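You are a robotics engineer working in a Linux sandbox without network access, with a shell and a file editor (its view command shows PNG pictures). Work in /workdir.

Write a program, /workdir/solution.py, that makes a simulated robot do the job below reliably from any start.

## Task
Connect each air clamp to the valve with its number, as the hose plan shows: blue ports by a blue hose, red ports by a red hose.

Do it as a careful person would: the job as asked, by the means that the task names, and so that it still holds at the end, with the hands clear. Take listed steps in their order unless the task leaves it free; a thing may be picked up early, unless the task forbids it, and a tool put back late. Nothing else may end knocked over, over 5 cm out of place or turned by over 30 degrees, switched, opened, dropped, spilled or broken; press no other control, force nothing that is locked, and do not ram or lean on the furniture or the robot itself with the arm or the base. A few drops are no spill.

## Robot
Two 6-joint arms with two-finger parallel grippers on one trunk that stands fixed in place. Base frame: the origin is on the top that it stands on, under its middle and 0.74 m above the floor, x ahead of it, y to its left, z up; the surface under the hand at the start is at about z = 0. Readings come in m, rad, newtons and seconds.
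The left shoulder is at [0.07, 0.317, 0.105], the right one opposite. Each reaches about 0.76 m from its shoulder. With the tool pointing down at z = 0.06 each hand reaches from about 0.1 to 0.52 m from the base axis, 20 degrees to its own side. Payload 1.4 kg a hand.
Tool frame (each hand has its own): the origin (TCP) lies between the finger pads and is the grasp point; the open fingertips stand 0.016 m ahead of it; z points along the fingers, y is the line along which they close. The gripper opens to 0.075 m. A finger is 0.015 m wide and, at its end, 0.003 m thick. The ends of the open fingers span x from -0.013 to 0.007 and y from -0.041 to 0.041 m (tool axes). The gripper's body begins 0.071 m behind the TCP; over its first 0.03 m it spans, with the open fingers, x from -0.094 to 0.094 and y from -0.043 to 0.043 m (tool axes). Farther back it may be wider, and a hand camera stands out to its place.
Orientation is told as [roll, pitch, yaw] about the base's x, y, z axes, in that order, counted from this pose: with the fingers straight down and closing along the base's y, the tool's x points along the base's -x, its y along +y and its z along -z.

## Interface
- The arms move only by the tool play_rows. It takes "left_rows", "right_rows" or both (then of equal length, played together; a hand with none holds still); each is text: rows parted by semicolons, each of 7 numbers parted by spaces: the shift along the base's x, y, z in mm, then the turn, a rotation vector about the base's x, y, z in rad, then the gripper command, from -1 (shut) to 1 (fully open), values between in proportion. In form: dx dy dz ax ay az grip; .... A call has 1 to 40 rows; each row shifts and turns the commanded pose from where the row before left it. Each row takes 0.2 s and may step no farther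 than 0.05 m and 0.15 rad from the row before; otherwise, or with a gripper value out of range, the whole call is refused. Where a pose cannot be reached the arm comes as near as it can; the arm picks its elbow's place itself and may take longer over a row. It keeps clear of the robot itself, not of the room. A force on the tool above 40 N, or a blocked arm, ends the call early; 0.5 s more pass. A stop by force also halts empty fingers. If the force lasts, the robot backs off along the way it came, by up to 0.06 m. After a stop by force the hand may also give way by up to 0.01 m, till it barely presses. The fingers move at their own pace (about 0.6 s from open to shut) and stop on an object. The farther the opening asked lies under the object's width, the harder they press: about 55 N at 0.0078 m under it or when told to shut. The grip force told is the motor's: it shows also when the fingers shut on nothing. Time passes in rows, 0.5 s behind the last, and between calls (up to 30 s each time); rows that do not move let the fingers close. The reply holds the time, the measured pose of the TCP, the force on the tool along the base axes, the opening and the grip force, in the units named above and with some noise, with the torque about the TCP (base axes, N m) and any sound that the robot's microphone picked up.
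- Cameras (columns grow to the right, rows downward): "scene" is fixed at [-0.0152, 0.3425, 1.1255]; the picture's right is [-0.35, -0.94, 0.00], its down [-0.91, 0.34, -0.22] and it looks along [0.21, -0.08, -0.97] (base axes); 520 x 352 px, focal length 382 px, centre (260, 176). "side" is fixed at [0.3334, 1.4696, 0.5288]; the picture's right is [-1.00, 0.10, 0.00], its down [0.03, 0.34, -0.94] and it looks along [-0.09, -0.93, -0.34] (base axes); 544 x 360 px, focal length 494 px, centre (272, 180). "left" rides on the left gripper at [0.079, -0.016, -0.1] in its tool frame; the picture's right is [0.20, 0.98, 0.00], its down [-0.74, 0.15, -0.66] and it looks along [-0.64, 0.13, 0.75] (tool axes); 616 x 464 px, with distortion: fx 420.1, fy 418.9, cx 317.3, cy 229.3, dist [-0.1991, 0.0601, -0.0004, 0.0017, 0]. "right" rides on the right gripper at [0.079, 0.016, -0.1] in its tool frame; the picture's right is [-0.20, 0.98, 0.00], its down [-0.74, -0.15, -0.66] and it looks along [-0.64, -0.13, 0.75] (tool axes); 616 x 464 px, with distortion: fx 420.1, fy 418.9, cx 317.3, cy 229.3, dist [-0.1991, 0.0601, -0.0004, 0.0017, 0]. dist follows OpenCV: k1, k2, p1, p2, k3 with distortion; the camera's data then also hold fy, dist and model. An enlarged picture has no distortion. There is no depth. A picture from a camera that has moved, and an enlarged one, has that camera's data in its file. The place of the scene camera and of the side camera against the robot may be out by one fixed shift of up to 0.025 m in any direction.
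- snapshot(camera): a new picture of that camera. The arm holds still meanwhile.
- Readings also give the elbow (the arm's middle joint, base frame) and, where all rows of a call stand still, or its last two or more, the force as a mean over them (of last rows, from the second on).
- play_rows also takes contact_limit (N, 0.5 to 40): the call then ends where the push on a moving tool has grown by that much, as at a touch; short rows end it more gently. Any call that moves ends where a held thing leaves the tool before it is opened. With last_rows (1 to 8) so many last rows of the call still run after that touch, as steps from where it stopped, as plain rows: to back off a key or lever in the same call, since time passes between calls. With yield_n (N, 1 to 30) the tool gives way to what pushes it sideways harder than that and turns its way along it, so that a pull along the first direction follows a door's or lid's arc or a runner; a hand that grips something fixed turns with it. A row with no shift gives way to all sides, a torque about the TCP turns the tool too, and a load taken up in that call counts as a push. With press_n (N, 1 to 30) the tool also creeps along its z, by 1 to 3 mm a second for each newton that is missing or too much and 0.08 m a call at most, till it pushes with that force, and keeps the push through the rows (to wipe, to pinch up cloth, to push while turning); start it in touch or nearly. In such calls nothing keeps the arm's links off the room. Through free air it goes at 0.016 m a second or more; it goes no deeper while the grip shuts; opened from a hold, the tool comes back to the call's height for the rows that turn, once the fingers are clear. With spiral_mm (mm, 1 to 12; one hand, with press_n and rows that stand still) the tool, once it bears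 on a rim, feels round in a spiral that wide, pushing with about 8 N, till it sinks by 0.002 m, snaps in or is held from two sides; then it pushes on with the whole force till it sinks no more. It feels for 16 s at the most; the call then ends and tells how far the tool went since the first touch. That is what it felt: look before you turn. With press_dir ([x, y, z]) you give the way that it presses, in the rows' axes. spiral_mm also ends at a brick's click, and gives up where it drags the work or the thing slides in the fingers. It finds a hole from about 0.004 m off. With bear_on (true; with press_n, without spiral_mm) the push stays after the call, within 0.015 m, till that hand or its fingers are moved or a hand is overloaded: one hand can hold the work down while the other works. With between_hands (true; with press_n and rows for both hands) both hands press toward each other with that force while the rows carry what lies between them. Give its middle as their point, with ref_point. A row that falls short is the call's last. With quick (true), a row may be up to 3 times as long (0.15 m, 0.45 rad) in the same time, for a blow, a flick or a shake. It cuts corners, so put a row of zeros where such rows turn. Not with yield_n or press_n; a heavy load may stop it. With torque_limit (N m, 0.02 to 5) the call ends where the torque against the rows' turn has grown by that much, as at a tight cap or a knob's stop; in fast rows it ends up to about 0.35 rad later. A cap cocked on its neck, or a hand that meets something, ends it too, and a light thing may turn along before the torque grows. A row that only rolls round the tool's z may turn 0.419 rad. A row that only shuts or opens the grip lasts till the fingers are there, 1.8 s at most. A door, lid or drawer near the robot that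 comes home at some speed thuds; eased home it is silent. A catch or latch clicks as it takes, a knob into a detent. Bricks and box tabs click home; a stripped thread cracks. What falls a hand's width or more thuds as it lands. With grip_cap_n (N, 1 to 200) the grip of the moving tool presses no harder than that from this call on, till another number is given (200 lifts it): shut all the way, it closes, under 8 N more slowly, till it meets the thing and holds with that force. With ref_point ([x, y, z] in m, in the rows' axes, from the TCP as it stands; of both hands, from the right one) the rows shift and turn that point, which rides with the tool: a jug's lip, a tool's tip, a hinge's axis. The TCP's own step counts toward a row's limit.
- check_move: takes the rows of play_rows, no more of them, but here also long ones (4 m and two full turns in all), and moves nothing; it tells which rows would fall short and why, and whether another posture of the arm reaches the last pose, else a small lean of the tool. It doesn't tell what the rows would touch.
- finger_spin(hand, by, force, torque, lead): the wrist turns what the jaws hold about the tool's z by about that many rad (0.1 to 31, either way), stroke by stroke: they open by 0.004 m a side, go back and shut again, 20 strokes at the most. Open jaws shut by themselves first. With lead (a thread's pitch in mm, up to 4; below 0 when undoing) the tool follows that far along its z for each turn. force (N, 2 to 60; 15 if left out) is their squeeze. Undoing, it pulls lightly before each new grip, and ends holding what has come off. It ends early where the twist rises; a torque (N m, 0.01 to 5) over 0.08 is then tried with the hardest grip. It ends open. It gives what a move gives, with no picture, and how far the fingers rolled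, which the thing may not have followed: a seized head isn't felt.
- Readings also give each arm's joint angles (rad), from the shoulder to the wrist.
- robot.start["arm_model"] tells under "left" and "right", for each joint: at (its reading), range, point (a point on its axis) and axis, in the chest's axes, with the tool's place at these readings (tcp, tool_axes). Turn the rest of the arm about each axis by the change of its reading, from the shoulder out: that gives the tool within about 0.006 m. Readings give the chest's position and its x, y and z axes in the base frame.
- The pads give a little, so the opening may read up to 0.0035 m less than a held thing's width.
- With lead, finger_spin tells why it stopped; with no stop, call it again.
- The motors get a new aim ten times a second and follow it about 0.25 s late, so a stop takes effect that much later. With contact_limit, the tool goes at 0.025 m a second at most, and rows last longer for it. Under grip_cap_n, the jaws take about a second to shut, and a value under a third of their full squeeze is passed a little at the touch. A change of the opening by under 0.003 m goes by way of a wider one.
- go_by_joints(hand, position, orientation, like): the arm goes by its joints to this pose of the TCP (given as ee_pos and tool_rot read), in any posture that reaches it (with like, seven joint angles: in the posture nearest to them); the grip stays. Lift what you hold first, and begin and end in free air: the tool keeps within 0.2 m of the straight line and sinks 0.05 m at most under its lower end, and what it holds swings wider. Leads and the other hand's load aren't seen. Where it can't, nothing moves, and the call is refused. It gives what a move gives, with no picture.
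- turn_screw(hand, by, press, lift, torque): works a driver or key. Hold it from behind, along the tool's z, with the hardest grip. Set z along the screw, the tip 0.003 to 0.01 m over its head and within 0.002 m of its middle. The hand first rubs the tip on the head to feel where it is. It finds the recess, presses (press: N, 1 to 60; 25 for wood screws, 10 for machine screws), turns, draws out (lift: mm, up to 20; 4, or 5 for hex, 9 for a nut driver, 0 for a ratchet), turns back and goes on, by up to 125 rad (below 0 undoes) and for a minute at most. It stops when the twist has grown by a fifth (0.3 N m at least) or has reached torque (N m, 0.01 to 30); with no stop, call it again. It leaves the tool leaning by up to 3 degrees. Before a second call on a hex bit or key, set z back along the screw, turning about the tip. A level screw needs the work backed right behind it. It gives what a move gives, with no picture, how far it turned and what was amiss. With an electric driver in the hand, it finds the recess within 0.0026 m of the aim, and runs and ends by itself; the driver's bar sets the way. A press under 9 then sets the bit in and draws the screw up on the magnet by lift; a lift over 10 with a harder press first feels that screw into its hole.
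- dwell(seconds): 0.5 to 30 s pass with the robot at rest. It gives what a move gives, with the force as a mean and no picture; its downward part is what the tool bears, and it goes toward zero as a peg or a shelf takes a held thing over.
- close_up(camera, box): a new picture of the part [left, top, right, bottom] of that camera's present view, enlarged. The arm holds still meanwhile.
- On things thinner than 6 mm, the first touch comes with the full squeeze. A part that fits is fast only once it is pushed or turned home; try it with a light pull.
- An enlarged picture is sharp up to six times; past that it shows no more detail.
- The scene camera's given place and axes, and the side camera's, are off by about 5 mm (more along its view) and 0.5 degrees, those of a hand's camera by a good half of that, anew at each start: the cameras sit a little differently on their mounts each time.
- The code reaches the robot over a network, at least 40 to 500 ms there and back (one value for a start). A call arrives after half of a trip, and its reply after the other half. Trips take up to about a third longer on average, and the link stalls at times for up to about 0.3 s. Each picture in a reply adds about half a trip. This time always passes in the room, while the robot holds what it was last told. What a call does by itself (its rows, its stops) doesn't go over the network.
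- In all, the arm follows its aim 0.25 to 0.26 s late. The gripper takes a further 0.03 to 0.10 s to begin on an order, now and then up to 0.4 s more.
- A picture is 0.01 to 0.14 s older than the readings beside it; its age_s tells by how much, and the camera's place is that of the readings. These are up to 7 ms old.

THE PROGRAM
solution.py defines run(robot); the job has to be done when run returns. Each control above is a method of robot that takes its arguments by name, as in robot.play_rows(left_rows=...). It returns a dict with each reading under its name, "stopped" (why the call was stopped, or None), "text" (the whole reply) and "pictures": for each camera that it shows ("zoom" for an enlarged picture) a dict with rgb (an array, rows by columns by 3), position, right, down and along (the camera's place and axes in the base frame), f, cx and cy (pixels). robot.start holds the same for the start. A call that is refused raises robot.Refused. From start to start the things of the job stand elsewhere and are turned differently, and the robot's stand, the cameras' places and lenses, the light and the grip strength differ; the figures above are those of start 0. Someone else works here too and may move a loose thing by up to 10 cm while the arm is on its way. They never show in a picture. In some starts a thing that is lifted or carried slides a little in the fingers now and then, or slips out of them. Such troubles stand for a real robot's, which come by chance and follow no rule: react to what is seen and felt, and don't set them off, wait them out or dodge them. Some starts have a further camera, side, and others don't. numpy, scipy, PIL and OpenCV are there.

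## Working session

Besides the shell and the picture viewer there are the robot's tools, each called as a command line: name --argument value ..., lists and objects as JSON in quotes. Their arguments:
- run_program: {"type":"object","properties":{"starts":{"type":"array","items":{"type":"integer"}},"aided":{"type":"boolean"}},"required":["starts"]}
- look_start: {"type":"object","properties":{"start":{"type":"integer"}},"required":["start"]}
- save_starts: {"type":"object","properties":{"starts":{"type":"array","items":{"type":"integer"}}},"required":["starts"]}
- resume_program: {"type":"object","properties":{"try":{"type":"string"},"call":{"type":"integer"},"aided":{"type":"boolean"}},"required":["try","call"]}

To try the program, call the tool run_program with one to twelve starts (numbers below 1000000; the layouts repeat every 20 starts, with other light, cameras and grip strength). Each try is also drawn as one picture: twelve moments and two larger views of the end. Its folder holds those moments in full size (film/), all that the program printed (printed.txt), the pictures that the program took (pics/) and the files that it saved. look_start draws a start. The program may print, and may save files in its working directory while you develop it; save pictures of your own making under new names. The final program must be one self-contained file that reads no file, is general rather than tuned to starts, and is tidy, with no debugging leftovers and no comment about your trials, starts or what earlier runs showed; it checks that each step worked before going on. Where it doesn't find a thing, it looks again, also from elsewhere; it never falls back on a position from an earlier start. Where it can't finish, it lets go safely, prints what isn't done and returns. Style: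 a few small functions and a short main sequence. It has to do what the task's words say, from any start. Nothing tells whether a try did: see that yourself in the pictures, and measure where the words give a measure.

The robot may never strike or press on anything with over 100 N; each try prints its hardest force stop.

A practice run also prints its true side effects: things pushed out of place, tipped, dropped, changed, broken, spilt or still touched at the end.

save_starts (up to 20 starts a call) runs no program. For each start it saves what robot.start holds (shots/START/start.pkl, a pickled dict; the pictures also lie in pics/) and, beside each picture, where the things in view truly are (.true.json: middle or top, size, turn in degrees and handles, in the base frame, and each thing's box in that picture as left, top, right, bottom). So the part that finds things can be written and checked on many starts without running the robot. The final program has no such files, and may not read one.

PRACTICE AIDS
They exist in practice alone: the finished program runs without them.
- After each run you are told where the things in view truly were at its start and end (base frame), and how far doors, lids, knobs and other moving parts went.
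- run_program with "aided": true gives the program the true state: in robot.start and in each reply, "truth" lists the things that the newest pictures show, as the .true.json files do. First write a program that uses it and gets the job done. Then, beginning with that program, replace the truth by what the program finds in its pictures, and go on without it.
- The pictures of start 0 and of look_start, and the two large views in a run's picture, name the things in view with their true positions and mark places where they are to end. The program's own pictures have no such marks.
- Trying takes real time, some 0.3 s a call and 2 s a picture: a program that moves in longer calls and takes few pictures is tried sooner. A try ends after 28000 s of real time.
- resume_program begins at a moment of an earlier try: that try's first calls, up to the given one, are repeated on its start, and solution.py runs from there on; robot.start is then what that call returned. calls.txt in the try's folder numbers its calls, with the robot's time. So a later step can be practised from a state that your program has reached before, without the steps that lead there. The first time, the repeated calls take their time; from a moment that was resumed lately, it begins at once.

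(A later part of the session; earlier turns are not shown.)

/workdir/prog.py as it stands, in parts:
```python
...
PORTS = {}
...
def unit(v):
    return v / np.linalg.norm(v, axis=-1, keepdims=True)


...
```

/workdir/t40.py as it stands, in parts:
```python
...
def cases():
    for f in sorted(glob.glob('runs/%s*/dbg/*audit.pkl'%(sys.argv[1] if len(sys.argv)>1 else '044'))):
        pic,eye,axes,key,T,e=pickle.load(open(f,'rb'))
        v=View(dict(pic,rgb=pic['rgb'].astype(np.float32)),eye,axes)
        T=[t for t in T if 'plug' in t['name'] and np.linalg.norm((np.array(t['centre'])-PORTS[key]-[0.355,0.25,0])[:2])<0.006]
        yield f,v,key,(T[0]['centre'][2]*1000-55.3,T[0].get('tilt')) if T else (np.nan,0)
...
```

```bash
cd /workdir && sed -n 420,440p src/d_steps.py; cat src/c_plugs.py; cat src/b_calib.py
```

```text
        if sight < 0.4 and len(shunned) < 2:
            shunned.append(azimuth(R[:, 0]))
        elif well_held(arm):
            outcome = plug_in(arm, key, (port if sight > 0.25 else PORTS[key]) + turn(UP, azimuth(R[:, 0])) @ [ahead, aside, 0] / 1000, R)
            if outcome == "home":
                return True
            dev.log("MISSED", outcome)  #D
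            if not arm.held:
                break
            arm.push(arm.pose()[0], R, 0 * UP, step=0.02)
            arm.shift(0.025 * UP, step=0.01)
            measure_held(arm)
            if outcome == "stuck" or aside < 0:
                R, sweep = None, 0.02 - sweep
    raise Failed("the plug did not click in")


def apart(a, b):
    return np.linalg.norm(a.centre - b.centre)


def likeness(view, colour, centres, axes):
    """How much the picture looks like a plug at each of these poses, from 0 to 1."""
    across = unit(np.cross(axes, view.eye - centres))
    frames = np.stack([across, np.cross(across, axes), axes], 1)

    def seen(lengths, radius, angles):
        local = np.array([(radius * np.sin(a), radius * np.cos(a), z / 1000) for z in lengths for a in DEG * np.array(angles)])
        rgb = sample(view.rgb, view.project(centres[:, None] + local @ frames))
        painted, warm = ((tint(rgb, colour) - 0.1) / 0.15).clip(0, 1), (tint(rgb, "brass") / 0.1 - 1).clip(0, 1)
        return painted.mean(1), (warm * (1 - painted)).mean(1), ((1 - warm) * (1 - painted)).mean(1)
    sleeve, flanks = seen((-7, -3, 3, 7), SLEEVE_R, (-40, 0, 40))[0], 1 - seen((-6, 0, 6), 0.0095, (-90, 90))[0]
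    nut, tip = seen((12.5, 15), NUT_R, (-45, -15, 15, 45))[1], seen((21, 24, 27), 0.003, (0,))[2]
    hose = seen((-21, -25), 0.002, (0,))[0]
    return sleeve * (0.3 + 0.7 * flanks) * (0.55 * nut + 0.3 * tip + 0.15 * hose)


def spot_plugs(view, middle, half, colour, least):
    """Rough poses of the plugs that lie in a square of the picture, the clearest first."""
    rgb, places = view.patch(middle, half, 0.001)
    thick, found = cv2.GaussianBlur((tint(rgb, colour) > 0.2).astype(np.float32), (0, 0), 4), []
    x, y, headings, slopes = np.mgrid[-0.003:0.004:0.003, -0.003:0.004:0.003, 0:2 * np.pi:10 * DEG, -0.6:0.4:0.3].reshape(4, -1)
    axes = attitude(headings, np.pi / 2 + slopes)[:, :, 2]
    for place in places[(thick == ndimage.maximum_filter(thick, 9)) & (thick > 0.65) & (thick < 0.9999)]:
        ray = view.along_ray(place, np.arange(0.2, 0.006, -0.001)[:, None])
        centre = ray[np.argmax(ray[:, 2] < height(ray) + REST + 0.0005)]
        scores = likeness(view, colour, centre + np.c_[x, y, 0 * x], axes) - 0.2 * np.abs(slopes) - 10 * np.hypot(x, y)
        if scores.max() > least and centre[2] < 0.07:
            found.append((scores.max(), Plug(colour, centre, axes[scores.argmax()])))
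    return [plug for _, plug in sorted(found, key=lambda item: -item[0])]


def edges(*groups):
    """Joins groups of edge points, each given as points, tangents, outward ways, material and visibility."""
    arrays = [np.broadcast_arrays(points, unit(tangents), unit(outward), material, shown)
              for points, tangents, outward, material, shown in groups]
    return [np.concatenate([group[i][group[4][..., 0]] for group in arrays]) for i in range(4)]


def ring_outline(eye):
    rim = turn(UP, np.arange(0, 360, 9) * DEG) @ X
    return edges((0.0115 * rim, np.cross(UP, rim), rim, PAINT, True), (0.0057 * rim, np.cross(UP, rim), -rim, PAINT, True))


def plug_outline(eye, flanks=True):
    """A plug's edges as seen from eye, in its own axes (z to the tip)."""
    front, nut_end, steps = unit(eye * [1, 1, 0]), SLEEVE + NUT, np.linspace(-1, 1, 8)[:, None]
    sides, rim = np.cross(UP, [front, -front])[:, None], turn(UP, np.linspace(-1, 1, 13)) @ front
    faces = turn(UP, np.arange(6) * 60 * DEG)[:, None] @ X
    across, seen, ahead = np.cross(UP, faces), dot(faces, eye)[..., None] > 0.866 * NUT_R, eye[2] > nut_end
    hexagon, corners = NUT_R * (0.866 * faces + 0.4 * steps[::2] * across), NUT_R * (0.866 * faces - 0.5 * across)
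    aside = np.abs(hexagon @ sides[0].T)
    return edges(
        (SLEEVE_R * (sides + 0.05 * front) + 0.008 * steps * UP, UP, sides, PAINT, flanks),
        (SLEEVE_R * rim + SLEEVE * UP, np.cross(UP, rim), UP, PAINT, not ahead),
        (0.0062 * rim * np.sign(eye[2] + SLEEVE) - SLEEVE * UP, np.cross(UP, rim), -UP, PAINT, True),
        (hexagon + SLEEVE * UP, across, UP, PAINT, seen & ahead & (aside < 0.9 * SLEEVE_R)),
        (hexagon + nut_end * UP, across, UP, BRASS, (seen != ahead) & (seen | (aside > 0.004))),
        (corners + (SLEEVE + NUT / 2 + 0.0025 * steps) * UP, UP, corners, BRASS, seen != np.roll(seen, 1, 0)))


def held_outline(eye):
    return plug_outline(eye, flanks=False)


def find_edges(view, colour, points, tangents, outward, brassy, reach):
    """For each point of an outline, the nearest end of its colour in the picture: pixels, normals and whether there is one."""
    pixels = view.project(points)
    normals = unit(view.project(points + 1e-4 * tangents) - pixels)[:, ::-1] * [1, -1]
    normals *= np.sign(dot(normals, view.project(points + 1e-4 * outward) - pixels))[:, None]
    steps = np.arange(-reach - 4, reach + 4.1, 0.5)
    rgb = sample(view.rgb, pixels[:, None] + steps[:, None] * normals[:, None])
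    inside = np.where(brassy[:, :1], (tint(rgb, "brass") - 0.28) / 0.1, (tint(rgb, colour) - 0.08) / 0.12).clip(0, 1)
    ending, contrast = inside[:, :-16] - inside[:, 16:], np.linalg.norm(rgb[:, 6:-10] - rgb[:, 10:-6], axis=-1)
    steps, merit = steps[8:-8], np.clip(2 * ending - 0.6, 0, 1) * np.sqrt(contrast + 1)
    rows, best = np.arange(len(points)), (merit / (1 + (steps / reach) ** 2)).argmax(1).clip(1, len(steps) - 2)
    a, b, c = (contrast[rows, best + k] for k in (-1, 0, 1))
    offsets = steps[best] + 0.25 * ((a - c) / np.minimum(a - 2 * b + c, -1e-6)).clip(-1, 1)
    return pixels + offsets[:, None] * normals, normals, merit[rows, best] > 0


def align(view, colour, outline, centre, axes, prior):
    """Slides an outline onto the picture's edges. Gives the share of it that the picture bears out, its centre and its axes."""
    per_mm = view.focal[0] / np.linalg.norm(centre - view.eye) / 1000
    nudges = 0.01 * np.eye(7, 6, -1)
    for reach in (6, 4, 2.5, 1.5, 1, 0.6, 0.5):
        points, tangents, outward, material = outline((view.eye - centre) @ axes)
        seen, normals, found = find_edges(view, colour, centre + points @ axes.T, tangents @ axes.T, outward @ axes.T,
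                                          material, max(2, round(reach * per_mm)))
        for _ in range(4):
            c, A = centre + nudges[:, :3] / 1000, turn(nudges[:, 3:], DEG) @ axes
            gaps = dot(view.project(c[:, None] + points @ A.transpose(0, 2, 1)) - seen, normals) / max(0.15 * reach * per_mm, 0.5)
            strain = prior(c, A[:, :, 2])
            misfit = np.c_[gaps * np.sqrt(found / (1 + gaps[0] ** 2)), strain, nudges / 10]
            change = np.linalg.lstsq((misfit[1:] - misfit[0]).T / 0.01, -misfit[0], rcond=None)[0]
            centre, axes = centre + change[:3] / 1000, turn(change[3:], DEG) @ axes
    dev.S["edges"] = seen[found]  #D
    return ((found / (1 + (gaps[0] / 1.5) ** 2)).sum() - 0.5 * (strain[0] ** 2).sum()) / len(points), centre, axes


def fit_plug(view, guesses, outline, prior):
    """The exact pose of a plug, starting from rough ones, and the share of its outline that the picture bears out."""
    fits = []
    for colour, centre, axis in guesses:
        across = unit(np.cross(axis, view.eye - centre))
        fits += [align(view, colour, outline, centre, np.c_[across, np.cross(axis, across), axis] @ turn(UP, roll * DEG), prior)
                 for roll in (0, 15, 30, 45)]
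    support, centre, axes = max(fits, key=lambda fit: fit[0])
    dev.drawfit(view, centre, axes, outline, support)  #D
    return Plug(colour, centre, axes[:, 2]), support


def fit_ring(view, key):
    """The exact place of a port, and the share of its ring that is in sight."""
    port = PORTS[key]
    rings = find_rings(view, port, 0.01, key[2]) or [(port, 0)]
    support, centre, axes = align(view, key[2], ring_outline, rings[0][0], np.eye(3),
                                  lambda c, a: np.c_[(c - port) / [0.005, 0.005, 0.002], a[:, :2] / 0.005])
    dev.drawfit(view, centre, axes, ring_outline, support, "ring")  #D
    return centre, support


def hose_evidence(arm, views, colour):
    """A function that tells of points in how many of the pictures a hose is seen there, and in how many it is seen not to be."""
    gaps = [cv2.distanceTransform(np.uint8(tint(view.rgb, colour) < 0.2), cv2.DIST_L2, 3) for view in views]

    def evidence(points):
        shown, denied = 0, 0
        for view, gap in zip(views, gaps):
            pixels = view.project(points)
            match = np.exp(-(sample(gap, pixels, 99) * np.linalg.norm(points - view.eye, axis=-1) / view.focal[0] / 0.0025) ** 2)
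            shown, denied = shown + match, denied + (1 - match) * sample(arm.unhidden, pixels)
        return shown, denied
    return evidence


def trace(arm, views, plug):
    """Follows a plug's hose through space. Gives its course, which points of it are sure, and the loose plug that it ends at."""
    evidence, arrivals = hose_evidence(arm, views, plug.colour), []
    ends = [other for other in arm.loose if other.colour == plug.colour and apart(other, plug) > 0.012]
    courses, ways, merits = (plug.centre - 0.012 * plug.axis)[None, None], -plug.axis[None], np.zeros(1)
    for strides in range(1, STRIDES[1]):
        turned = unit(ways[:, None] + np.r_[np.zeros((1, 3)), arm.dice.normal(0, 0.3, (49, 3))])
        points = courses[:, -1:] + STRIDE * turned
        shown, denied = evidence(points)
        gains = merits[:, None] + np.interp(shown, [0, 1, 2, 3, 6], [0, 0.3, 1.3, 2, 3]) - 0.6 * denied - 3 * (1 - dot(turned, ways[:, None]))
        best = np.argsort(-gains.ravel())[:3000]
        firsts = np.unique(np.round(points.reshape(-1, 3)[best] / 0.003) @ [1, 1e3, 1e6], return_index=True)[1]
        old, new = np.divmod(best[np.sort(firsts)][:300], 50)
        ways, points = turned[old, new], points[old, new]
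        retraced = (np.linalg.norm(courses[old, :-3] - points[:, None], axis=-1) < 0.008).any(1)
        courses = np.concatenate([courses[old], points[:, None]], 1)
        merits = gains[old, new] - 2 * retraced - 300 * np.maximum(height(points, -0.004) - 0.002 - points[:, 2], 0)
        if strides == STRIDES[0]:
            arrivals.append((-np.inf, courses[merits.argmax()], None))
        for end in ends if strides >= STRIDES[0] else ():
            there = (np.linalg.norm(points - end.centre, axis=1) < 0.009) & (ways @ end.axis > 0.6)
            arrivals += [(merit / strides, course, end) for merit, course in zip(merits[there], courses[there])]
    merit, course, end = max(arrivals, key=lambda arrival: arrival[0])
    sure = evidence(course[None])[0][0] > 1.5
    dev.traced(arm, views, plug, course, evidence(course[None]), end, arrivals)  #D
    return course, sure, end if sure.mean() > 0.8 else None


def tint(rgb, colour):
    """How blue, red or brassy the pixels are."""
    r, g, b = np.moveaxis(rgb, -1, 0)
    if colour == "blue":
        return (b - np.maximum(r, 0.9 * g)) / (b + 12)
    if colour == "red":
        return (r - np.maximum(g, b)) / (r + 12) - 0.1
    return np.minimum((g - b) / (g + 12), 1.3 * (g / (r + 1) - 0.45))


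def find_rings(view, middle, half, colour, step=0.0005):
    """The coloured rings round the ports in a square of the picture, the clearest first."""
    rgb, places = view.patch(middle, half + 0.016, step)
    slope = np.gradient(cv2.GaussianBlur(tint(rgb, colour), (0, 0), 0.0005 / step), step * 1000)
    size = np.hypot(*slope)
    offset = np.mgrid[-0.016:0.016 + step / 2:step, -0.016:0.016 + step / 2:step]
    radius = np.hypot(*offset) + 1e-9
    rims = np.exp(-((radius - 0.0057) / 0.0008) ** 2) - np.exp(-((radius - 0.0115) / 0.0008) ** 2)
    score = sum(cv2.filter2D(s * size / (size ** 2 + 0.04 ** 2), -1, rims * o / radius / np.abs(rims).sum())
                for s, o in zip(slope, offset))
    peaks = np.argwhere(((score == ndimage.maximum_filter(score, 21)) & (score > 0.3))[1:-1, 1:-1]) + 1
    found = []
    for j, i in sorted(peaks, key=lambda peak: -score[tuple(peak)]):
        a, b, c = np.array([score[j, i - 1:i + 2], score[j - 1:j + 2, i], np.full(3, 0)]).T
        found.append((places[j, i] + step / 2 * (a - c) / np.minimum(a - 2 * b + c, -1e-9), score[j, i]))
    return found


def clear_rings(view, middle):
    return [(colour, place) for colour in ("blue", "red")
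            for place, score in find_rings(view, middle, 0.22, colour) if score > 0.5]


def match_rings(rings, shift=np.zeros(3), angle=0.0):
    """The ports that the rings belong to, if the fixture lies shifted and turned like this."""
    T = turn(UP, angle)
    return [(port, place) for (_, _, colour), port in PORTS.items() for seen, place in rings
            if seen == colour and np.linalg.norm(T @ port + shift - place) < 0.022]


def fit_errors(arm):
    """Fits the arm's errors to all the rings and fingertips that it has seen."""
    def misfit(errors):
        parts = [errors[:6] / 0.03, errors[6:9] / 0.006, errors[9:12] / 0.004, errors[14:15] / 0.005]
        parts += [(arm.view(arm.camera, q, errors).project(ports) - pixels).ravel() for q, ports, pixels in arm.rings]
        if arm.tips is not None:
            parts.append(3 * (View(arm.camera, *arm.lens(errors)).project(FINGERTIPS) - arm.tips).ravel())
        return np.concatenate(parts)
    arm.errors = least_squares(misfit, arm.errors, loss="soft_l1", x_scale=0.01).x
    dev.log("errors", np.degrees(arm.errors[:9]), arm.errors[9:] * 1000, "rms", np.std(misfit(arm.errors)[13:]), [len(r[1]) for r in arm.rings])  #D


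def learn(arm, view, matches):
    if len(matches) >= 3:
        ports, places = map(np.array, zip(*matches))
        arm.rings.append((arm.q, ports, view.project(places)))


def find_fixture(arm):
    """Looks round in front of the arm till it sees the pattern of the sixteen rings."""
    views = []
    for reach, bearing in ((0.3, -10), (0.3, -10), (0.32, -35), (0.32, 15), (0.42, -10), (0.35, -60), (0.35, 40)):
        arm.errors[12:15] = arm.chain.point[0] * [1, 1, 0] + turn(UP, bearing * DEG) @ [reach, 0, 0]
        views.append(arm.look_at(np.array(list(PORTS.values())), 0.4, views))
        rings, guesses = clear_rings(views[-1], TOP * UP), []
        for blue, red in ((a, b) for first, a in rings for second, b in rings if (first, second) == ("blue", "red")):
            for kind, n, colour in PORTS:
                if colour == "blue" and abs(np.linalg.norm(red - blue) - 0.033) < 0.006:
                    angle = wrap(azimuth(red - blue) - azimuth(PORTS[kind, n, "red"] - PORTS[kind, n, "blue"]))
                    shift = blue - turn(UP, angle) @ PORTS[kind, n, "blue"]
                    guesses.append((match_rings(rings, shift, angle), [*shift, angle]))
        matches, place = max(guesses, key=lambda guess: len(guess[0]), default=([], None))
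        dev.log("search", len(rings), len(matches), sorted({len(g[0]) for g in guesses}), place and np.array(place))  #D
        if len(matches) >= 9:
            arm.errors[12:] += place
            learn(arm, views[-1], matches)
            return views[-1]
    raise Failed("the fixture was not found")


def find_fingertips(arm, pictures):
    """The pixels of the open fingertips: they are what stays dark in all the pictures."""
    view, tips = View(dict(arm.camera, rgb=np.max(pictures, 0)), *arm.mount), []
    for tip in FINGERTIPS:
        rgb, places = view.patch(tip, 0.012, 0.0001, Y, unit(np.cross(Y, view.eye - tip)))
        grey = rgb.max(2)
        parts = ndimage.label(grey < np.percentile(grey, [5, 80]).mean())[0]
        finger = parts == np.bincount(parts[-1], parts[-1] > 0).argmax()
        top = np.argmax(finger.sum(1) >= 12)
        tips.append(view.project(places[top][finger[top + 10]].mean(0)))
    return np.array(tips)


def calibrate(arm):
    """Finds the fixture, the arm's errors, what the open fingers hide and the camera's colour cast."""
    view = find_fixture(arm)
    pictures = [arm.camera["rgb"], view.rgb]
    for x, y, heading, lean in ((-0.03, 0.12, 270, 15), (-0.02, 0.1, 225, -20), (0.1, 0, 180, -20),
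                                (-0.02, -0.1, 135, -20), (-0.03, -0.12, 90, 15)):
        fit_errors(arm)
        view = arm.look_at(np.array([[x, y, TOP]]), 0.25, heading=heading * DEG, lean=lean * DEG)
        learn(arm, view, match_rings(clear_rings(view, TOP * UP)))
        pictures.append(view.rgb)
    arm.tips = find_fingertips(arm, pictures)
    fit_errors(arm)
    brightest = np.max(pictures, 0).max(2)
    arm.unhidden = np.float32(cv2.blur(np.float32(brightest < np.percentile(brightest, [15, 70]).mean()), (15, 15)) < 0.3)
    grey = np.mean(pictures, 0)[brightest < np.percentile(brightest, 20)].mean(0)
    arm.gain = (grey[1] / grey * [1.06, 1, 0.92]).astype(np.float32)
    dev.log("gain", arm.gain, grey)  #D
```

```bash
cd /workdir && cat t42.py; echo ------; cat t40.py; echo -----; cat exp_audit.py; ls runs | tail -5; cat sm.py; cat lg.sh; cat crop.py; cat mont.py
```

```text
from t40 import *
def edge_map(view, colour, places, *groups):
    points, tangents, outward, _ = edges(*groups)
    normals = unit(np.cross(tangents, view.eye - places[0, 0]))
    normals *= 0.0004 * np.sign(dot(normals, outward))[:, None]
    paint = view.rgb @ np.float32([1, -1, 0] if colour == "red" else [-1, 0, 1])
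    inner, outer = (sample(paint, view.project(places.reshape(-1, 1, 3) + points + way * normals)) for way in (-1, 1))
    return np.tanh((inner - outer) / (np.percentile(paint, 99.5) + 20) / SC).mean(1).reshape(places.shape[:2])
SC=0.4
def rise(view, key, use=(0,1,2,3)):
    front = unit((view.eye - PORTS[key]) * [1, 1, 0])
    z, x = np.mgrid[-0.012:0.022:0.00025, -0.009:0.009:0.0004]
    places = PORTS[key] + z[..., None] * UP + x[..., None] * np.cross(UP, front)
    rim, arc, sides = (turn(UP, np.linspace(-half, half, n)) @ front for half, n in ((1.9, 30), (1.1, 12), (np.pi / 2, 2)))
    ring = edge_map(view, key[2], places, (0.0115 * rim, np.cross(UP, rim), rim, PAINT, True))
    G=[(NUT_R*0.93 * arc - (SLEEVE + NUT) * UP, np.cross(UP, arc), UP, PAINT, True),
       (SLEEVE_R * arc - SLEEVE * UP, np.cross(UP, arc), -UP, PAINT, True),
       (SLEEVE_R * sides[:, None] + np.linspace(-0.006, 0.008, 5)[:, None] * UP, UP, sides[:, None], PAINT, True),
       (-0.0062 * arc + SLEEVE * UP, np.cross(UP, arc), UP, PAINT, np.abs(arc@front)[:,None]<0.8)]
    plug = ndimage.maximum_filter(edge_map(view, key[2], places + (TIP - DEPTH) * UP, *[G[i] for i in use]), (1, 3))
    gaps = np.arange(-6, 40)
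    both = np.array([ring + np.roll(plug, -gap, 0) for gap in gaps])
    k, j, i = np.unravel_index(both.argmax(), both.shape)
    im=(view.rgb*1.3).clip(0,255).astype(np.uint8).copy()
    for p in view.project(places[j,i]+0.0115*rim): cv2.circle(im,tuple(int(v) for v in p.round()),2,(255,255,0),-1)
    for p in view.project(places[j,i]+(TIP-DEPTH+gaps[k]*0.00025)*UP+edges(*[G[i] for i in use])[0]): cv2.circle(im,tuple(int(v) for v in p.round()),2,(0,255,0),-1)
    return gaps[k] * 0.00025, ring[j, i], both[k, j, i] - ring[j, i], im
if __name__=='__main__':
  C=list(cases())
  for use in ((0,2),(1,2),(1,2,3),(0,1,2),(0,1,2,3)):
    bad=[];E=[];t0=time.time()
    for f,v,key,t in C:
        gap,sight,s,im=rise(v,key,use); err=gap*1000-t[0]; E.append((err,s,sight,t[0],t[1] or 0,key[2]=='red'))
        cv2.putText(im,'%.1f true %.1f r%.2f p%.2f'%(gap*1000,t[0],sight,s),(5,30),0,1,(255,255,0),2); bad.append(cv2.resize(im,(370,278)))
    E=np.array(E); ok=np.isfinite(E[:,0]); print(use,'%.1fs'%(time.time()-t0),[np.percentile(E[ok&(E[:,5]==r),0],[0,5,25,50,75,95,100]) for r in (0,1)])
  print(np.percentile(E[ok],[0,5,25,50,75,95,100],axis=0)[:,1:3].T)
  bad=[bad[i] for i in np.argsort(-np.nan_to_num(np.abs(E[:,0]-np.nanmedian(E[:,0]))))[:10]]
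  cv2.imwrite('/tmp/m.png',np.vstack([np.hstack(bad[i:i+5]) for i in range(0,len(bad),5)])[:,:,::-1])
------
import sys,glob,pickle,cv2,numpy as np,time
import prog as P, dev
from prog import *
dev.S['offline']=True
def cases():
    for f in sorted(glob.glob('runs/%s*/dbg/*audit.pkl'%(sys.argv[1] if len(sys.argv)>1 else '044'))):
        pic,eye,axes,key,T,e=pickle.load(open(f,'rb'))
        v=View(dict(pic,rgb=pic['rgb'].astype(np.float32)),eye,axes)
        T=[t for t in T if 'plug' in t['name'] and np.linalg.norm((np.array(t['centre'])-PORTS[key]-[0.355,0.25,0])[:2])<0.006]
        yield f,v,key,(T[0]['centre'][2]*1000-55.3,T[0].get('tilt')) if T else (np.nan,0)
if __name__=='__main__':
    ims=[]
    for i,(f,v,key,t) in enumerate(cases()):
        if i<40 and i%2==0 or 40<=i<60 and i%2:
            d=PORTS[key]-v.eye; im=cv2.resize(v.rgb.astype(np.uint8),(308,232)); cv2.putText(im,'%.0f e%.0f z%.1f'%(np.linalg.norm(d)*1000,np.degrees(np.arcsin(-unit(d)[2])),t[0]),(3,15),0,0.5,(255,255,0),1); ims.append(im)
    cv2.imwrite('/tmp/m.png',np.vstack([np.hstack(ims[i:i+5]) for i in range(0,30,5)])[:,:,::-1])
-----
import prog as P, dev, numpy as np
from prog import *
def run(robot):
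    dev.S["cams"]=robot.start["pictures"]
    arm=Arm(robot); calibrate(arm); keys=ORDER[:4]
    ph,cf=P.press_home,P.confirm
    loose=keys[3] if int(robot.start['left_ee_pos'][0]*1e4)%2 else keys[1]
    def soft(arm,key,R):
        if key!=loose: return ph(arm,key,R)
        arm.push(arm.pose()[0],R,0*UP); return True
    P.press_home=soft; P.confirm=lambda arm,key,R:(standing(arm,key),True)[1]
    for key in keys:
        for _ in range(2):
            try: connect(arm,key); arm.filled.add(key); break
            except Failed as e: dev.log('FAILED',key,e); let_go(arm,key)
        if dev.S['t']>330: break
    dev.checkpoint(arm,None,keys[0]); arm.grip(0.075)
    for kind in('clamp','valve'):
        group=[k for k in keys if k[0]==kind]
        for h in (135,170,205,240,275):
            try: arm.look_at(np.array([PORTS[k] for k in group]),0.3,heading=h*DEG,lean=-30*DEG)
            except Failed: continue
            for k in group:
                v=arm.look(ball(PORTS[k]+0.012*UP,0.028)); dev.dump('audit',(dict(v.picture,rgb=v.rgb.clip(0,255).astype(np.uint8)),v.eye,v.axes,k,dev.S['truth'],arm.errors))
044_start211
044_start215
044_start218
044_start219
044_start222
import sys,glob,re
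for run in sorted(glob.glob('/workdir/runs/%s*'%sys.argv[1])):
    try: L=[l for l in open(run+'/log.txt')]
    except: continue
    out=[];cur=None
    for l in L:
        w=l.split()
        if len(w)<3: continue
        if w[2]=='=====':
            k=re.findall(r"'(\w)\w+', (\d), '(\w)",l)[0]; k=''.join(k)
            if k!=cur: out.append(' '+k+'@'+w[0]+':'); cur=k
        elif not out: continue
        elif w[2]=='touch':
            sk=float(l.split('skew')[1].split()[0]); out[-1]+='p' if sk<20 else 'P'
        elif w[2]=='tow' and w[3]!='to': out[-1]+='T'
        elif w[2]=='survey': out[-1]+='.'
        elif w[2]=='reseat': out[-1]+='r'
        elif w[2]=='MISSED': out[-1]+='m'
        elif w[2]=='press' and w[3]=='19' : out[-1]+='^'
        elif w[2]=='standing':
            z=float(re.findall(r'\[([^\]]*)\]',l)[0].split()[2]); out[-1]+='=' if z<2.5 else '=!%.0f'%z
        elif w[2]=='FAILED': out[-1]+='[%s]'%' '.join(l.split(')')[1].split()[-4:])
        if 'heard: ' in l and 'pop' in l: out[-1]+='<POP%s>'%w[0]
        if 'passed its limit' in l or 'blocked' in l: out[-1]+='<STOP%s>'%w[0]
        if 'thud' in l: out[-1]+='<thud>'
    print(run.split('/')[-1],L[-1].split()[1]+'s',''.join(out))
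#!/bin/bash
# lg.sh run : non-move log lines
grep -v '^ *[0-9]* *[0-9.]*    \. ' /workdir/runs/$1/log.txt | grep -v ' errors ' | cut -c1-${2:-200}
"""crop.py run key from [to]: crops round a port in all later pictures"""
import sys,numpy as np,cv2
from views import *
run='runs/'+sys.argv[1]; k=sys.argv[2]; key=({'c':'clamp','v':'valve'}[k[0]],int(k[1]),{'r':'red','b':'blue'}[k[2]])
arm,pics=load(run); ims=[]
for c,f in pics.items():
    if c<int(sys.argv[3]) or c>int(sys.argv[4]): continue
    j=json.load(open(f[:-4]+'.json'))
    if np.linalg.norm(np.array(j['position'])-[0,0.34,1.12])<0.2 or j['position'][1]>1: continue
    v=view(arm,f); pt=P.PORTS[key]+0.012*P.UP; u=v.project(pt); H,W=v.rgb.shape[:2]
    if not(20<u[0]<W-20 and 20<u[1]<H-20) or (pt-v.eye)@v.axes[:,2]<0.03: continue
    d=P.unit(pt-v.eye); a=P.unit(np.cross(d,P.UP)); dn=np.cross(d,a)
    im=v.patch(pt,0.03,0.00025,a,dn)[0]; im=(im*1.3).clip(0,255).astype(np.uint8).copy()
    cv2.putText(im,'%d d%.0f'%(c,1000*np.linalg.norm(pt-v.eye)),(3,15),0,0.5,(255,255,0),1); ims.append((v.focal[0]/np.linalg.norm(pt-v.eye),c,im))
ims=[i[2] for i in sorted(sorted(ims,key=lambda i:-i[0])[:int(sys.argv[5]) if len(sys.argv)>5 else 21],key=lambda i:i[1])]
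while len(ims)%7: ims.append(0*ims[0])
cv2.imwrite('/tmp/m.png',np.vstack([np.hstack(ims[i:i+7]) for i in range(0,len(ims),7)])[:,:,::-1])
import sys,cv2,numpy as np
def mont(files,cols,scale=1.0,out='tmp/m.png',label=True):
    ims=[]
    for f in files:
        im=cv2.imread(f) if isinstance(f,str) else f
        if im is None: continue
        im=cv2.resize(im,None,fx=scale,fy=scale,interpolation=cv2.INTER_CUBIC if scale>1 else cv2.INTER_AREA)
        if label and isinstance(f,str): cv2.putText(im,f[-28:],(3,14),0,0.45,(0,255,255),1)
        ims.append(im)
    h=max(i.shape[0] for i in ims); w=max(i.shape[1] for i in ims)
    rows=(len(ims)+cols-1)//cols
    M=np.zeros((rows*h,cols*w,3),np.uint8)
    for k,i in enumerate(ims):
        M[k//cols*h:k//cols*h+i.shape[0],k%cols*w:k%cols*w+i.shape[1]]=i
    cv2.imwrite(out,M)
if __name__=='__main__':
    mont(sys.argv[4:],int(sys.argv[2]),float(sys.argv[3]),sys.argv[1])
```

```bash
cd /workdir && python3 sm.py 041; python3 - <<'E'
import sys; sys.argv=['x']
from t40 import *
S={}
for f,v,key,t in cases():
    d=PORTS[key]-v.eye
    S.setdefault((f.split('/')[1][-3:],key),[]).append((round(t[0],1),t[1],int(np.degrees(np.arcsin(-unit(d)[2]))),int(v.eye[2]*1000)))
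for k,v in S.items(): print(k,v[0][:2],[x[2:] for x in v])
E
grep -h '   \. ' runs/044_start211/log.txt | tail -12 | cut -c1-100
```

```text
041_start210 1194.9s  c1r@12:.p= v1r@36:...p= c1b@68:.p= v1b@102:...p[well between the fingers]=...pr= c2r@171:.p= v2r@199:...Pm= c2b@250:.pm= v2b@288:...p= c4r@331:.pr= v4r@367:...prmm= c4b@441:.pr= v4b@485:...pr[well between the fingers]=...pr= c3r@584:.pr= v3r@628:...p= c3b@667:.pr= v3b@706:...p=
041_start211 1162.8s  c1r@12:.p= v1r@45:...p= c1b@82:.p= v1b@114:...p= c2r@153:.p= v2r@186:...P= c2b@219:.p== v2b@253:...p= c4r@286:.pr= v4r@325:....pr= c4b@368:.prm= v4b@422:...p[well between the fingers]=...p===m[did not click in]=<POP527><STOP537>m= c3r@576:.pr= v3r@616:...P= c3b@654:.p= v3b@683:...pr=
041_start212 1399.7s  c1r@12:.p= v1r@41:...p= c1b@68:.pr[close on the plug]=.p= v1b@133:...prm= c2r@196:.p= v2r@223:...P=!3 c2b@254:.p= v2b@278:.....P[down beside the plug]...T[close on the hose]...P[down beside the plug][stopped on its way]=...P[down beside the plug]......T[close on the hose].....[stopped on its way][stopped on its way][stopped on its way][stopped on its way]=...P[down beside the plug]...T[close on the hose]...P[close on the plug]...T...p= c4r@532:.pr= v4r@576:...pr= c4b@626:.p[down beside the plug]....T.pr= v4b@704:...pr= c3r@753:.pr= v3r@798:...P= c3b@827:.pr[well between the fingers]=.p= v3b@888:...p<STOP915>==
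041_start213 26.3s 
041_start214 1199.1s  c1r@12:.pr= v1r@51:....p= c1b@91:.pr= v1b@133:....pr= c2r@185:.p= v2r@220:...p= c2b@247:.p= v2b@274:....p= c4r@316:.pr= v4r@355:...pr= c4b@400:.pr<STOP451>m= v4b@467:...T...P[close on the plug]...T.....P= c3r@561:.pr= v3r@609:...P<STOP641>m[well between the fingers]=....p= c3b@688:.p= v3b@713:...P=
041_start215 1029.7s  c1r@18:.p= v1r@50:...p= c1b@85:.p= v1b@114:...p= c2r@155:.pm= v2r@198:...P= c2b@227:.p= v2b@256:...p= c4r@287:.pr= v4r@330:...p= c4b@365:.pr= v4b@406:...T...pr= c3r@471:.prmm= v3r@540:...p= c3b@569:.p= v3b@599:...p=
041_start216 2103.0s  c1r@12:.pm= v1r@54:...pm= c1b@100:.pr= v1b@136:...P= c2r@178:.p= v2r@206:...p= c2b@237:..pr[close on the plug]=..p= v2b@305:......T[stopped on its way]......T<STOP351>[stopped on its way]......T[close on the hose]......T[close on the hose]......T[close on the hose]......T[not be picked up]=......T<POP459>......T......T[close on the hose]......T......T......T[close on the hose][not be picked up] v1b@579:......T...Prr[well between the fingers]=...p[close on the plug]....T......T...pr[well between the fingers]=....prrr[well between the fingers]=...p<thud>= v2b@861:=......T<STOP885>[stopped on its way]......T[stopped on its way]......T<POP937>......T......T[close on the hose]....prrr[well between the fingers]
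041_start217 1034.4s  c1r@16:.p= v1r@47:...p= c1b@80:.pr= v1b@122:...p= c2r@160:.pr= v2r@203:...p= c2b@234:.p= v2b@262:...p= c4r@291:.pr= v4r@332:...p= c4b@372:.pr= v4b@412:...P= c3r@446:.<STOP452>[stopped on its way]<STOP458><POP461>....[is out of reach].pr= v4b@537:.....p= v3r@571:...p= c3b@599:.p= v3b@624:...p=
041_start218 1219.9s  c1r@12:.p= v1r@42:...p= c1b@76:.pr= v1b@121:...p= c2r@156:.pr= v2r@213:...p= c2b@245:.p= v2b@274:...p<STOP307>mmmm<STOP362>m= c4r@387:.pr= v4r@429:...pr= c4b@473:.prm= v4b@524:...P= c3r@560:.prm= v3r@617:...P= c3b@648:.p= v3b@677:...p=
041_start219 1095.1s  c1r@12:.p= v1r@37:...p= c1b@71:.pr= v1b@107:...pr= c2r@148:.pr= v2r@188:...Pm= c2b@234:.p= v2b@258:......T[close on the hose]...p= c4r@309:.pr= v4r@346:...pr= c4b@387:.p= v4b@419:...P= c3r@448:.[is out of reach]....T.pr= v3r@526:...p= c3b@561:.p= v3b@590:...p=
041_start222 1398.2s  c1r@16:.p= v1r@45:...p= c1b@75:.pr= v1b@112:...p= c2r@148:.p= v2r@184:...p= c2b@215:.pm== v2b@259:...p= c4r@293:.p= v4r@322:...p= c4b@357:.pr= v4b@402:...pmmmm= c3r@486:.pr<POP515>= c4r@546:.....[not where it was].....T.....prmmmmmm[did not click in]=...pr= v3r@755:...p= c3b@793:.p= v3b@823:...pr=!4
041_start226 1981.4s  c1r@12:.pmmmm= v1r@97:...p= c1b@127:.p[down beside the plug]....T.p===m[did not click in]=<POP244><STOP255>mmmmm= v1b@329:......T...pr= c2r@397:.pr= v2r@436:...p= c2b@472:.pr= v2b@511:...pr= c4r@566:.pr= v4r@601:...p= c4b@639:.p= v4b@673:...pr= c3r@718:.[is out of reach]....T..p= v3r@780:...p= c3b@815:........T......T<STOP864><STOP867><STOP870>[stopped on its way].....P[down beside the plug]...........T[close on the hose].....P[close on the plug].......T<STOP984>[stopped on its way][not be picked up]=..pm<STOP1037>m=
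('210', ('clamp', 1, 'red')) (-0.3, 1) [(38, 229), (38, 227), (46, 265), (36, 230), (36, 228)]
('210', ('clamp', 1, 'blue')) (-0.3, 1) [(37, 229), (37, 227), (49, 265), (39, 230), (39, 228)]
('210', ('valve', 1, 'red')) (5.7, 3) [(36, 226), (36, 229), (36, 229), (29, 193), (46, 262)]
('210', ('valve', 1, 'blue')) (-0.3, 2) [(39, 226), (40, 229), (39, 229), (30, 193), (47, 262)]
('211', ('clamp', 1, 'red')) (-0.3, 1) [(31, 194), (38, 230), (46, 265), (36, 229), (36, 230)]
('211', ('clamp', 1, 'blue')) (-0.3, 2) [(29, 194), (38, 230), (48, 265), (40, 229), (40, 230)]
('211', ('valve', 1, 'red')) (-0.3, 1) [(36, 226), (36, 229), (36, 232), (37, 227), (47, 263)]
('211', ('valve', 1, 'blue')) (-0.3, 2) [(39, 226), (40, 229), (40, 232), (38, 227), (47, 263)]
('215', ('clamp', 1, 'red')) (-0.3, 0) [(39, 232), (38, 229), (46, 265), (36, 230), (36, 227)]
('215', ('clamp', 1, 'blue')) (-0.3, 0) [(37, 232), (37, 229), (49, 265), (40, 230), (39, 227)]
('215', ('valve', 1, 'red')) (5.7, 4) [(36, 230), (36, 228), (36, 229), (29, 194), (40, 240)]
('215', ('valve', 1, 'blue')) (2.7, 0) [(39, 230), (40, 228), (39, 229), (30, 194), (40, 240)]
('218', ('clamp', 1, 'red')) (-0.3, 1) [(30, 192), (38, 230), (46, 265), (36, 230), (35, 226)]
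('218', ('clamp', 1, 'blue')) (-0.3, 2) [(28, 192), (38, 230), (49, 265), (40, 230), (39, 226)]
('218', ('valve', 1, 'red')) (0.7, 1) [(36, 228), (36, 230), (36, 228), (29, 195), (30, 197)]
('218', ('valve', 1, 'blue')) (-0.3, 2) [(39, 228), (40, 230), (39, 228), (30, 195), (30, 197)]
('219', ('clamp', 1, 'red')) (-0.3, 1) [(38, 231), (38, 227), (46, 264), (36, 230), (35, 226)]
('219', ('clamp', 1, 'blue')) (-0.3, 2) [(37, 231), (37, 227), (48, 264), (40, 230), (39, 226)]
('219', ('valve', 1, 'red')) (-0.3, 1) [(36, 228), (35, 226), (36, 230), (29, 192), (39, 235)]
('219', ('valve', 1, 'blue')) (7.7, 5) [(39, 228), (39, 226), (39, 230), (30, 192), (40, 235)]
('222', ('clamp', 1, 'red')) (-0.3, 1) [(30, 194), (37, 225), (46, 265), (36, 228), (35, 226)]
('222', ('clamp', 1, 'blue')) (-0.3, 2) [(28, 194), (37, 225), (49, 265), (39, 228), (39, 226)]
('222', ('valve', 1, 'red')) (-0.3, 1) [(36, 227), (35, 226), (36, 227), (37, 228), (30, 196)]
('222', ('valve', 1, 'blue')) (3.7, 2) [(39, 227), (39, 226), (39, 227), (38, 228), (30, 196)]
 150  249.5    . 3 p [70.3 70.  97.9] h215 b-56 F [1.6, 0.1, -1.1] M [-0.03, -0.04, -0.03] w26.2 g0 
 152  251.2    . 1 p [69.7 70.4 98.3] h215 b-56 F [1.6, 0.0, -0.2] M [-0.04, -0.02, -0.02] w75.0 g0 
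 153  256.5    . 22 p [-98.5 226.9 145.9] h135 b-30 F [-0.2, 0.9, 0.6] M [-0.01, -0.05, -0.03] w75.0
 157  259.4    . 8 p [-100.4  167.4  181.8] h165 b-30 F [0.4, 0.9, 0.8] M [-0.03, -0.01, -0.01] w75.
 161  262.5    . 9 p [-63.   90.8 196.7] h210 b-20 F [-1.7, 0.1, 0.1] M [0.0, -0.03, -0.04] w75.0 g0
 165  265.3    . 7 p [-40.6  42.8 180. ] h240 b-30 F [0.5, -0.8, 1.2] M [-0.01, 0.03, 0.01] w75.0 g0
 169  268.0    . 7 p [-19.4  30.3 179.8] h270 b-29 F [1.7, -0.2, 1.2] M [0.0, 0.01, 0.02] w75.0 g0  
 173  273.7    . 22 p [ 42.9 170.8 177.2] h136 b-30 F [1.8, 1.3, 1.3] M [-0.01, 0.06, 0.03] w75.0 g0
 177  276.2    . 6 p [ 16.7 116.7 182.5] h164 b-30 F [1.3, 0.7, 0.8] M [0.0, 0.01, -0.02] w75.0 g0  
 181  279.4    . 9 p [ 32.7  32.5 182.7] h210 b-30 F [0.6, 0.0, 1.3] M [0.0, 0.06, 0.02] w75.0 g0   
 185  281.9    . 6 p [ 77.5  -5.2 180.2] h240 b-30 F [-3.1, 1.8, -1.4] M [0.03, -0.03, -0.01] w75.0 
 189  284.6    . 7 p [ 95.7   9.  192.9] h270 b-20 F [-0.1, -0.1, -0.1] M [0.02, 0.04, -0.01] w75.0 
```

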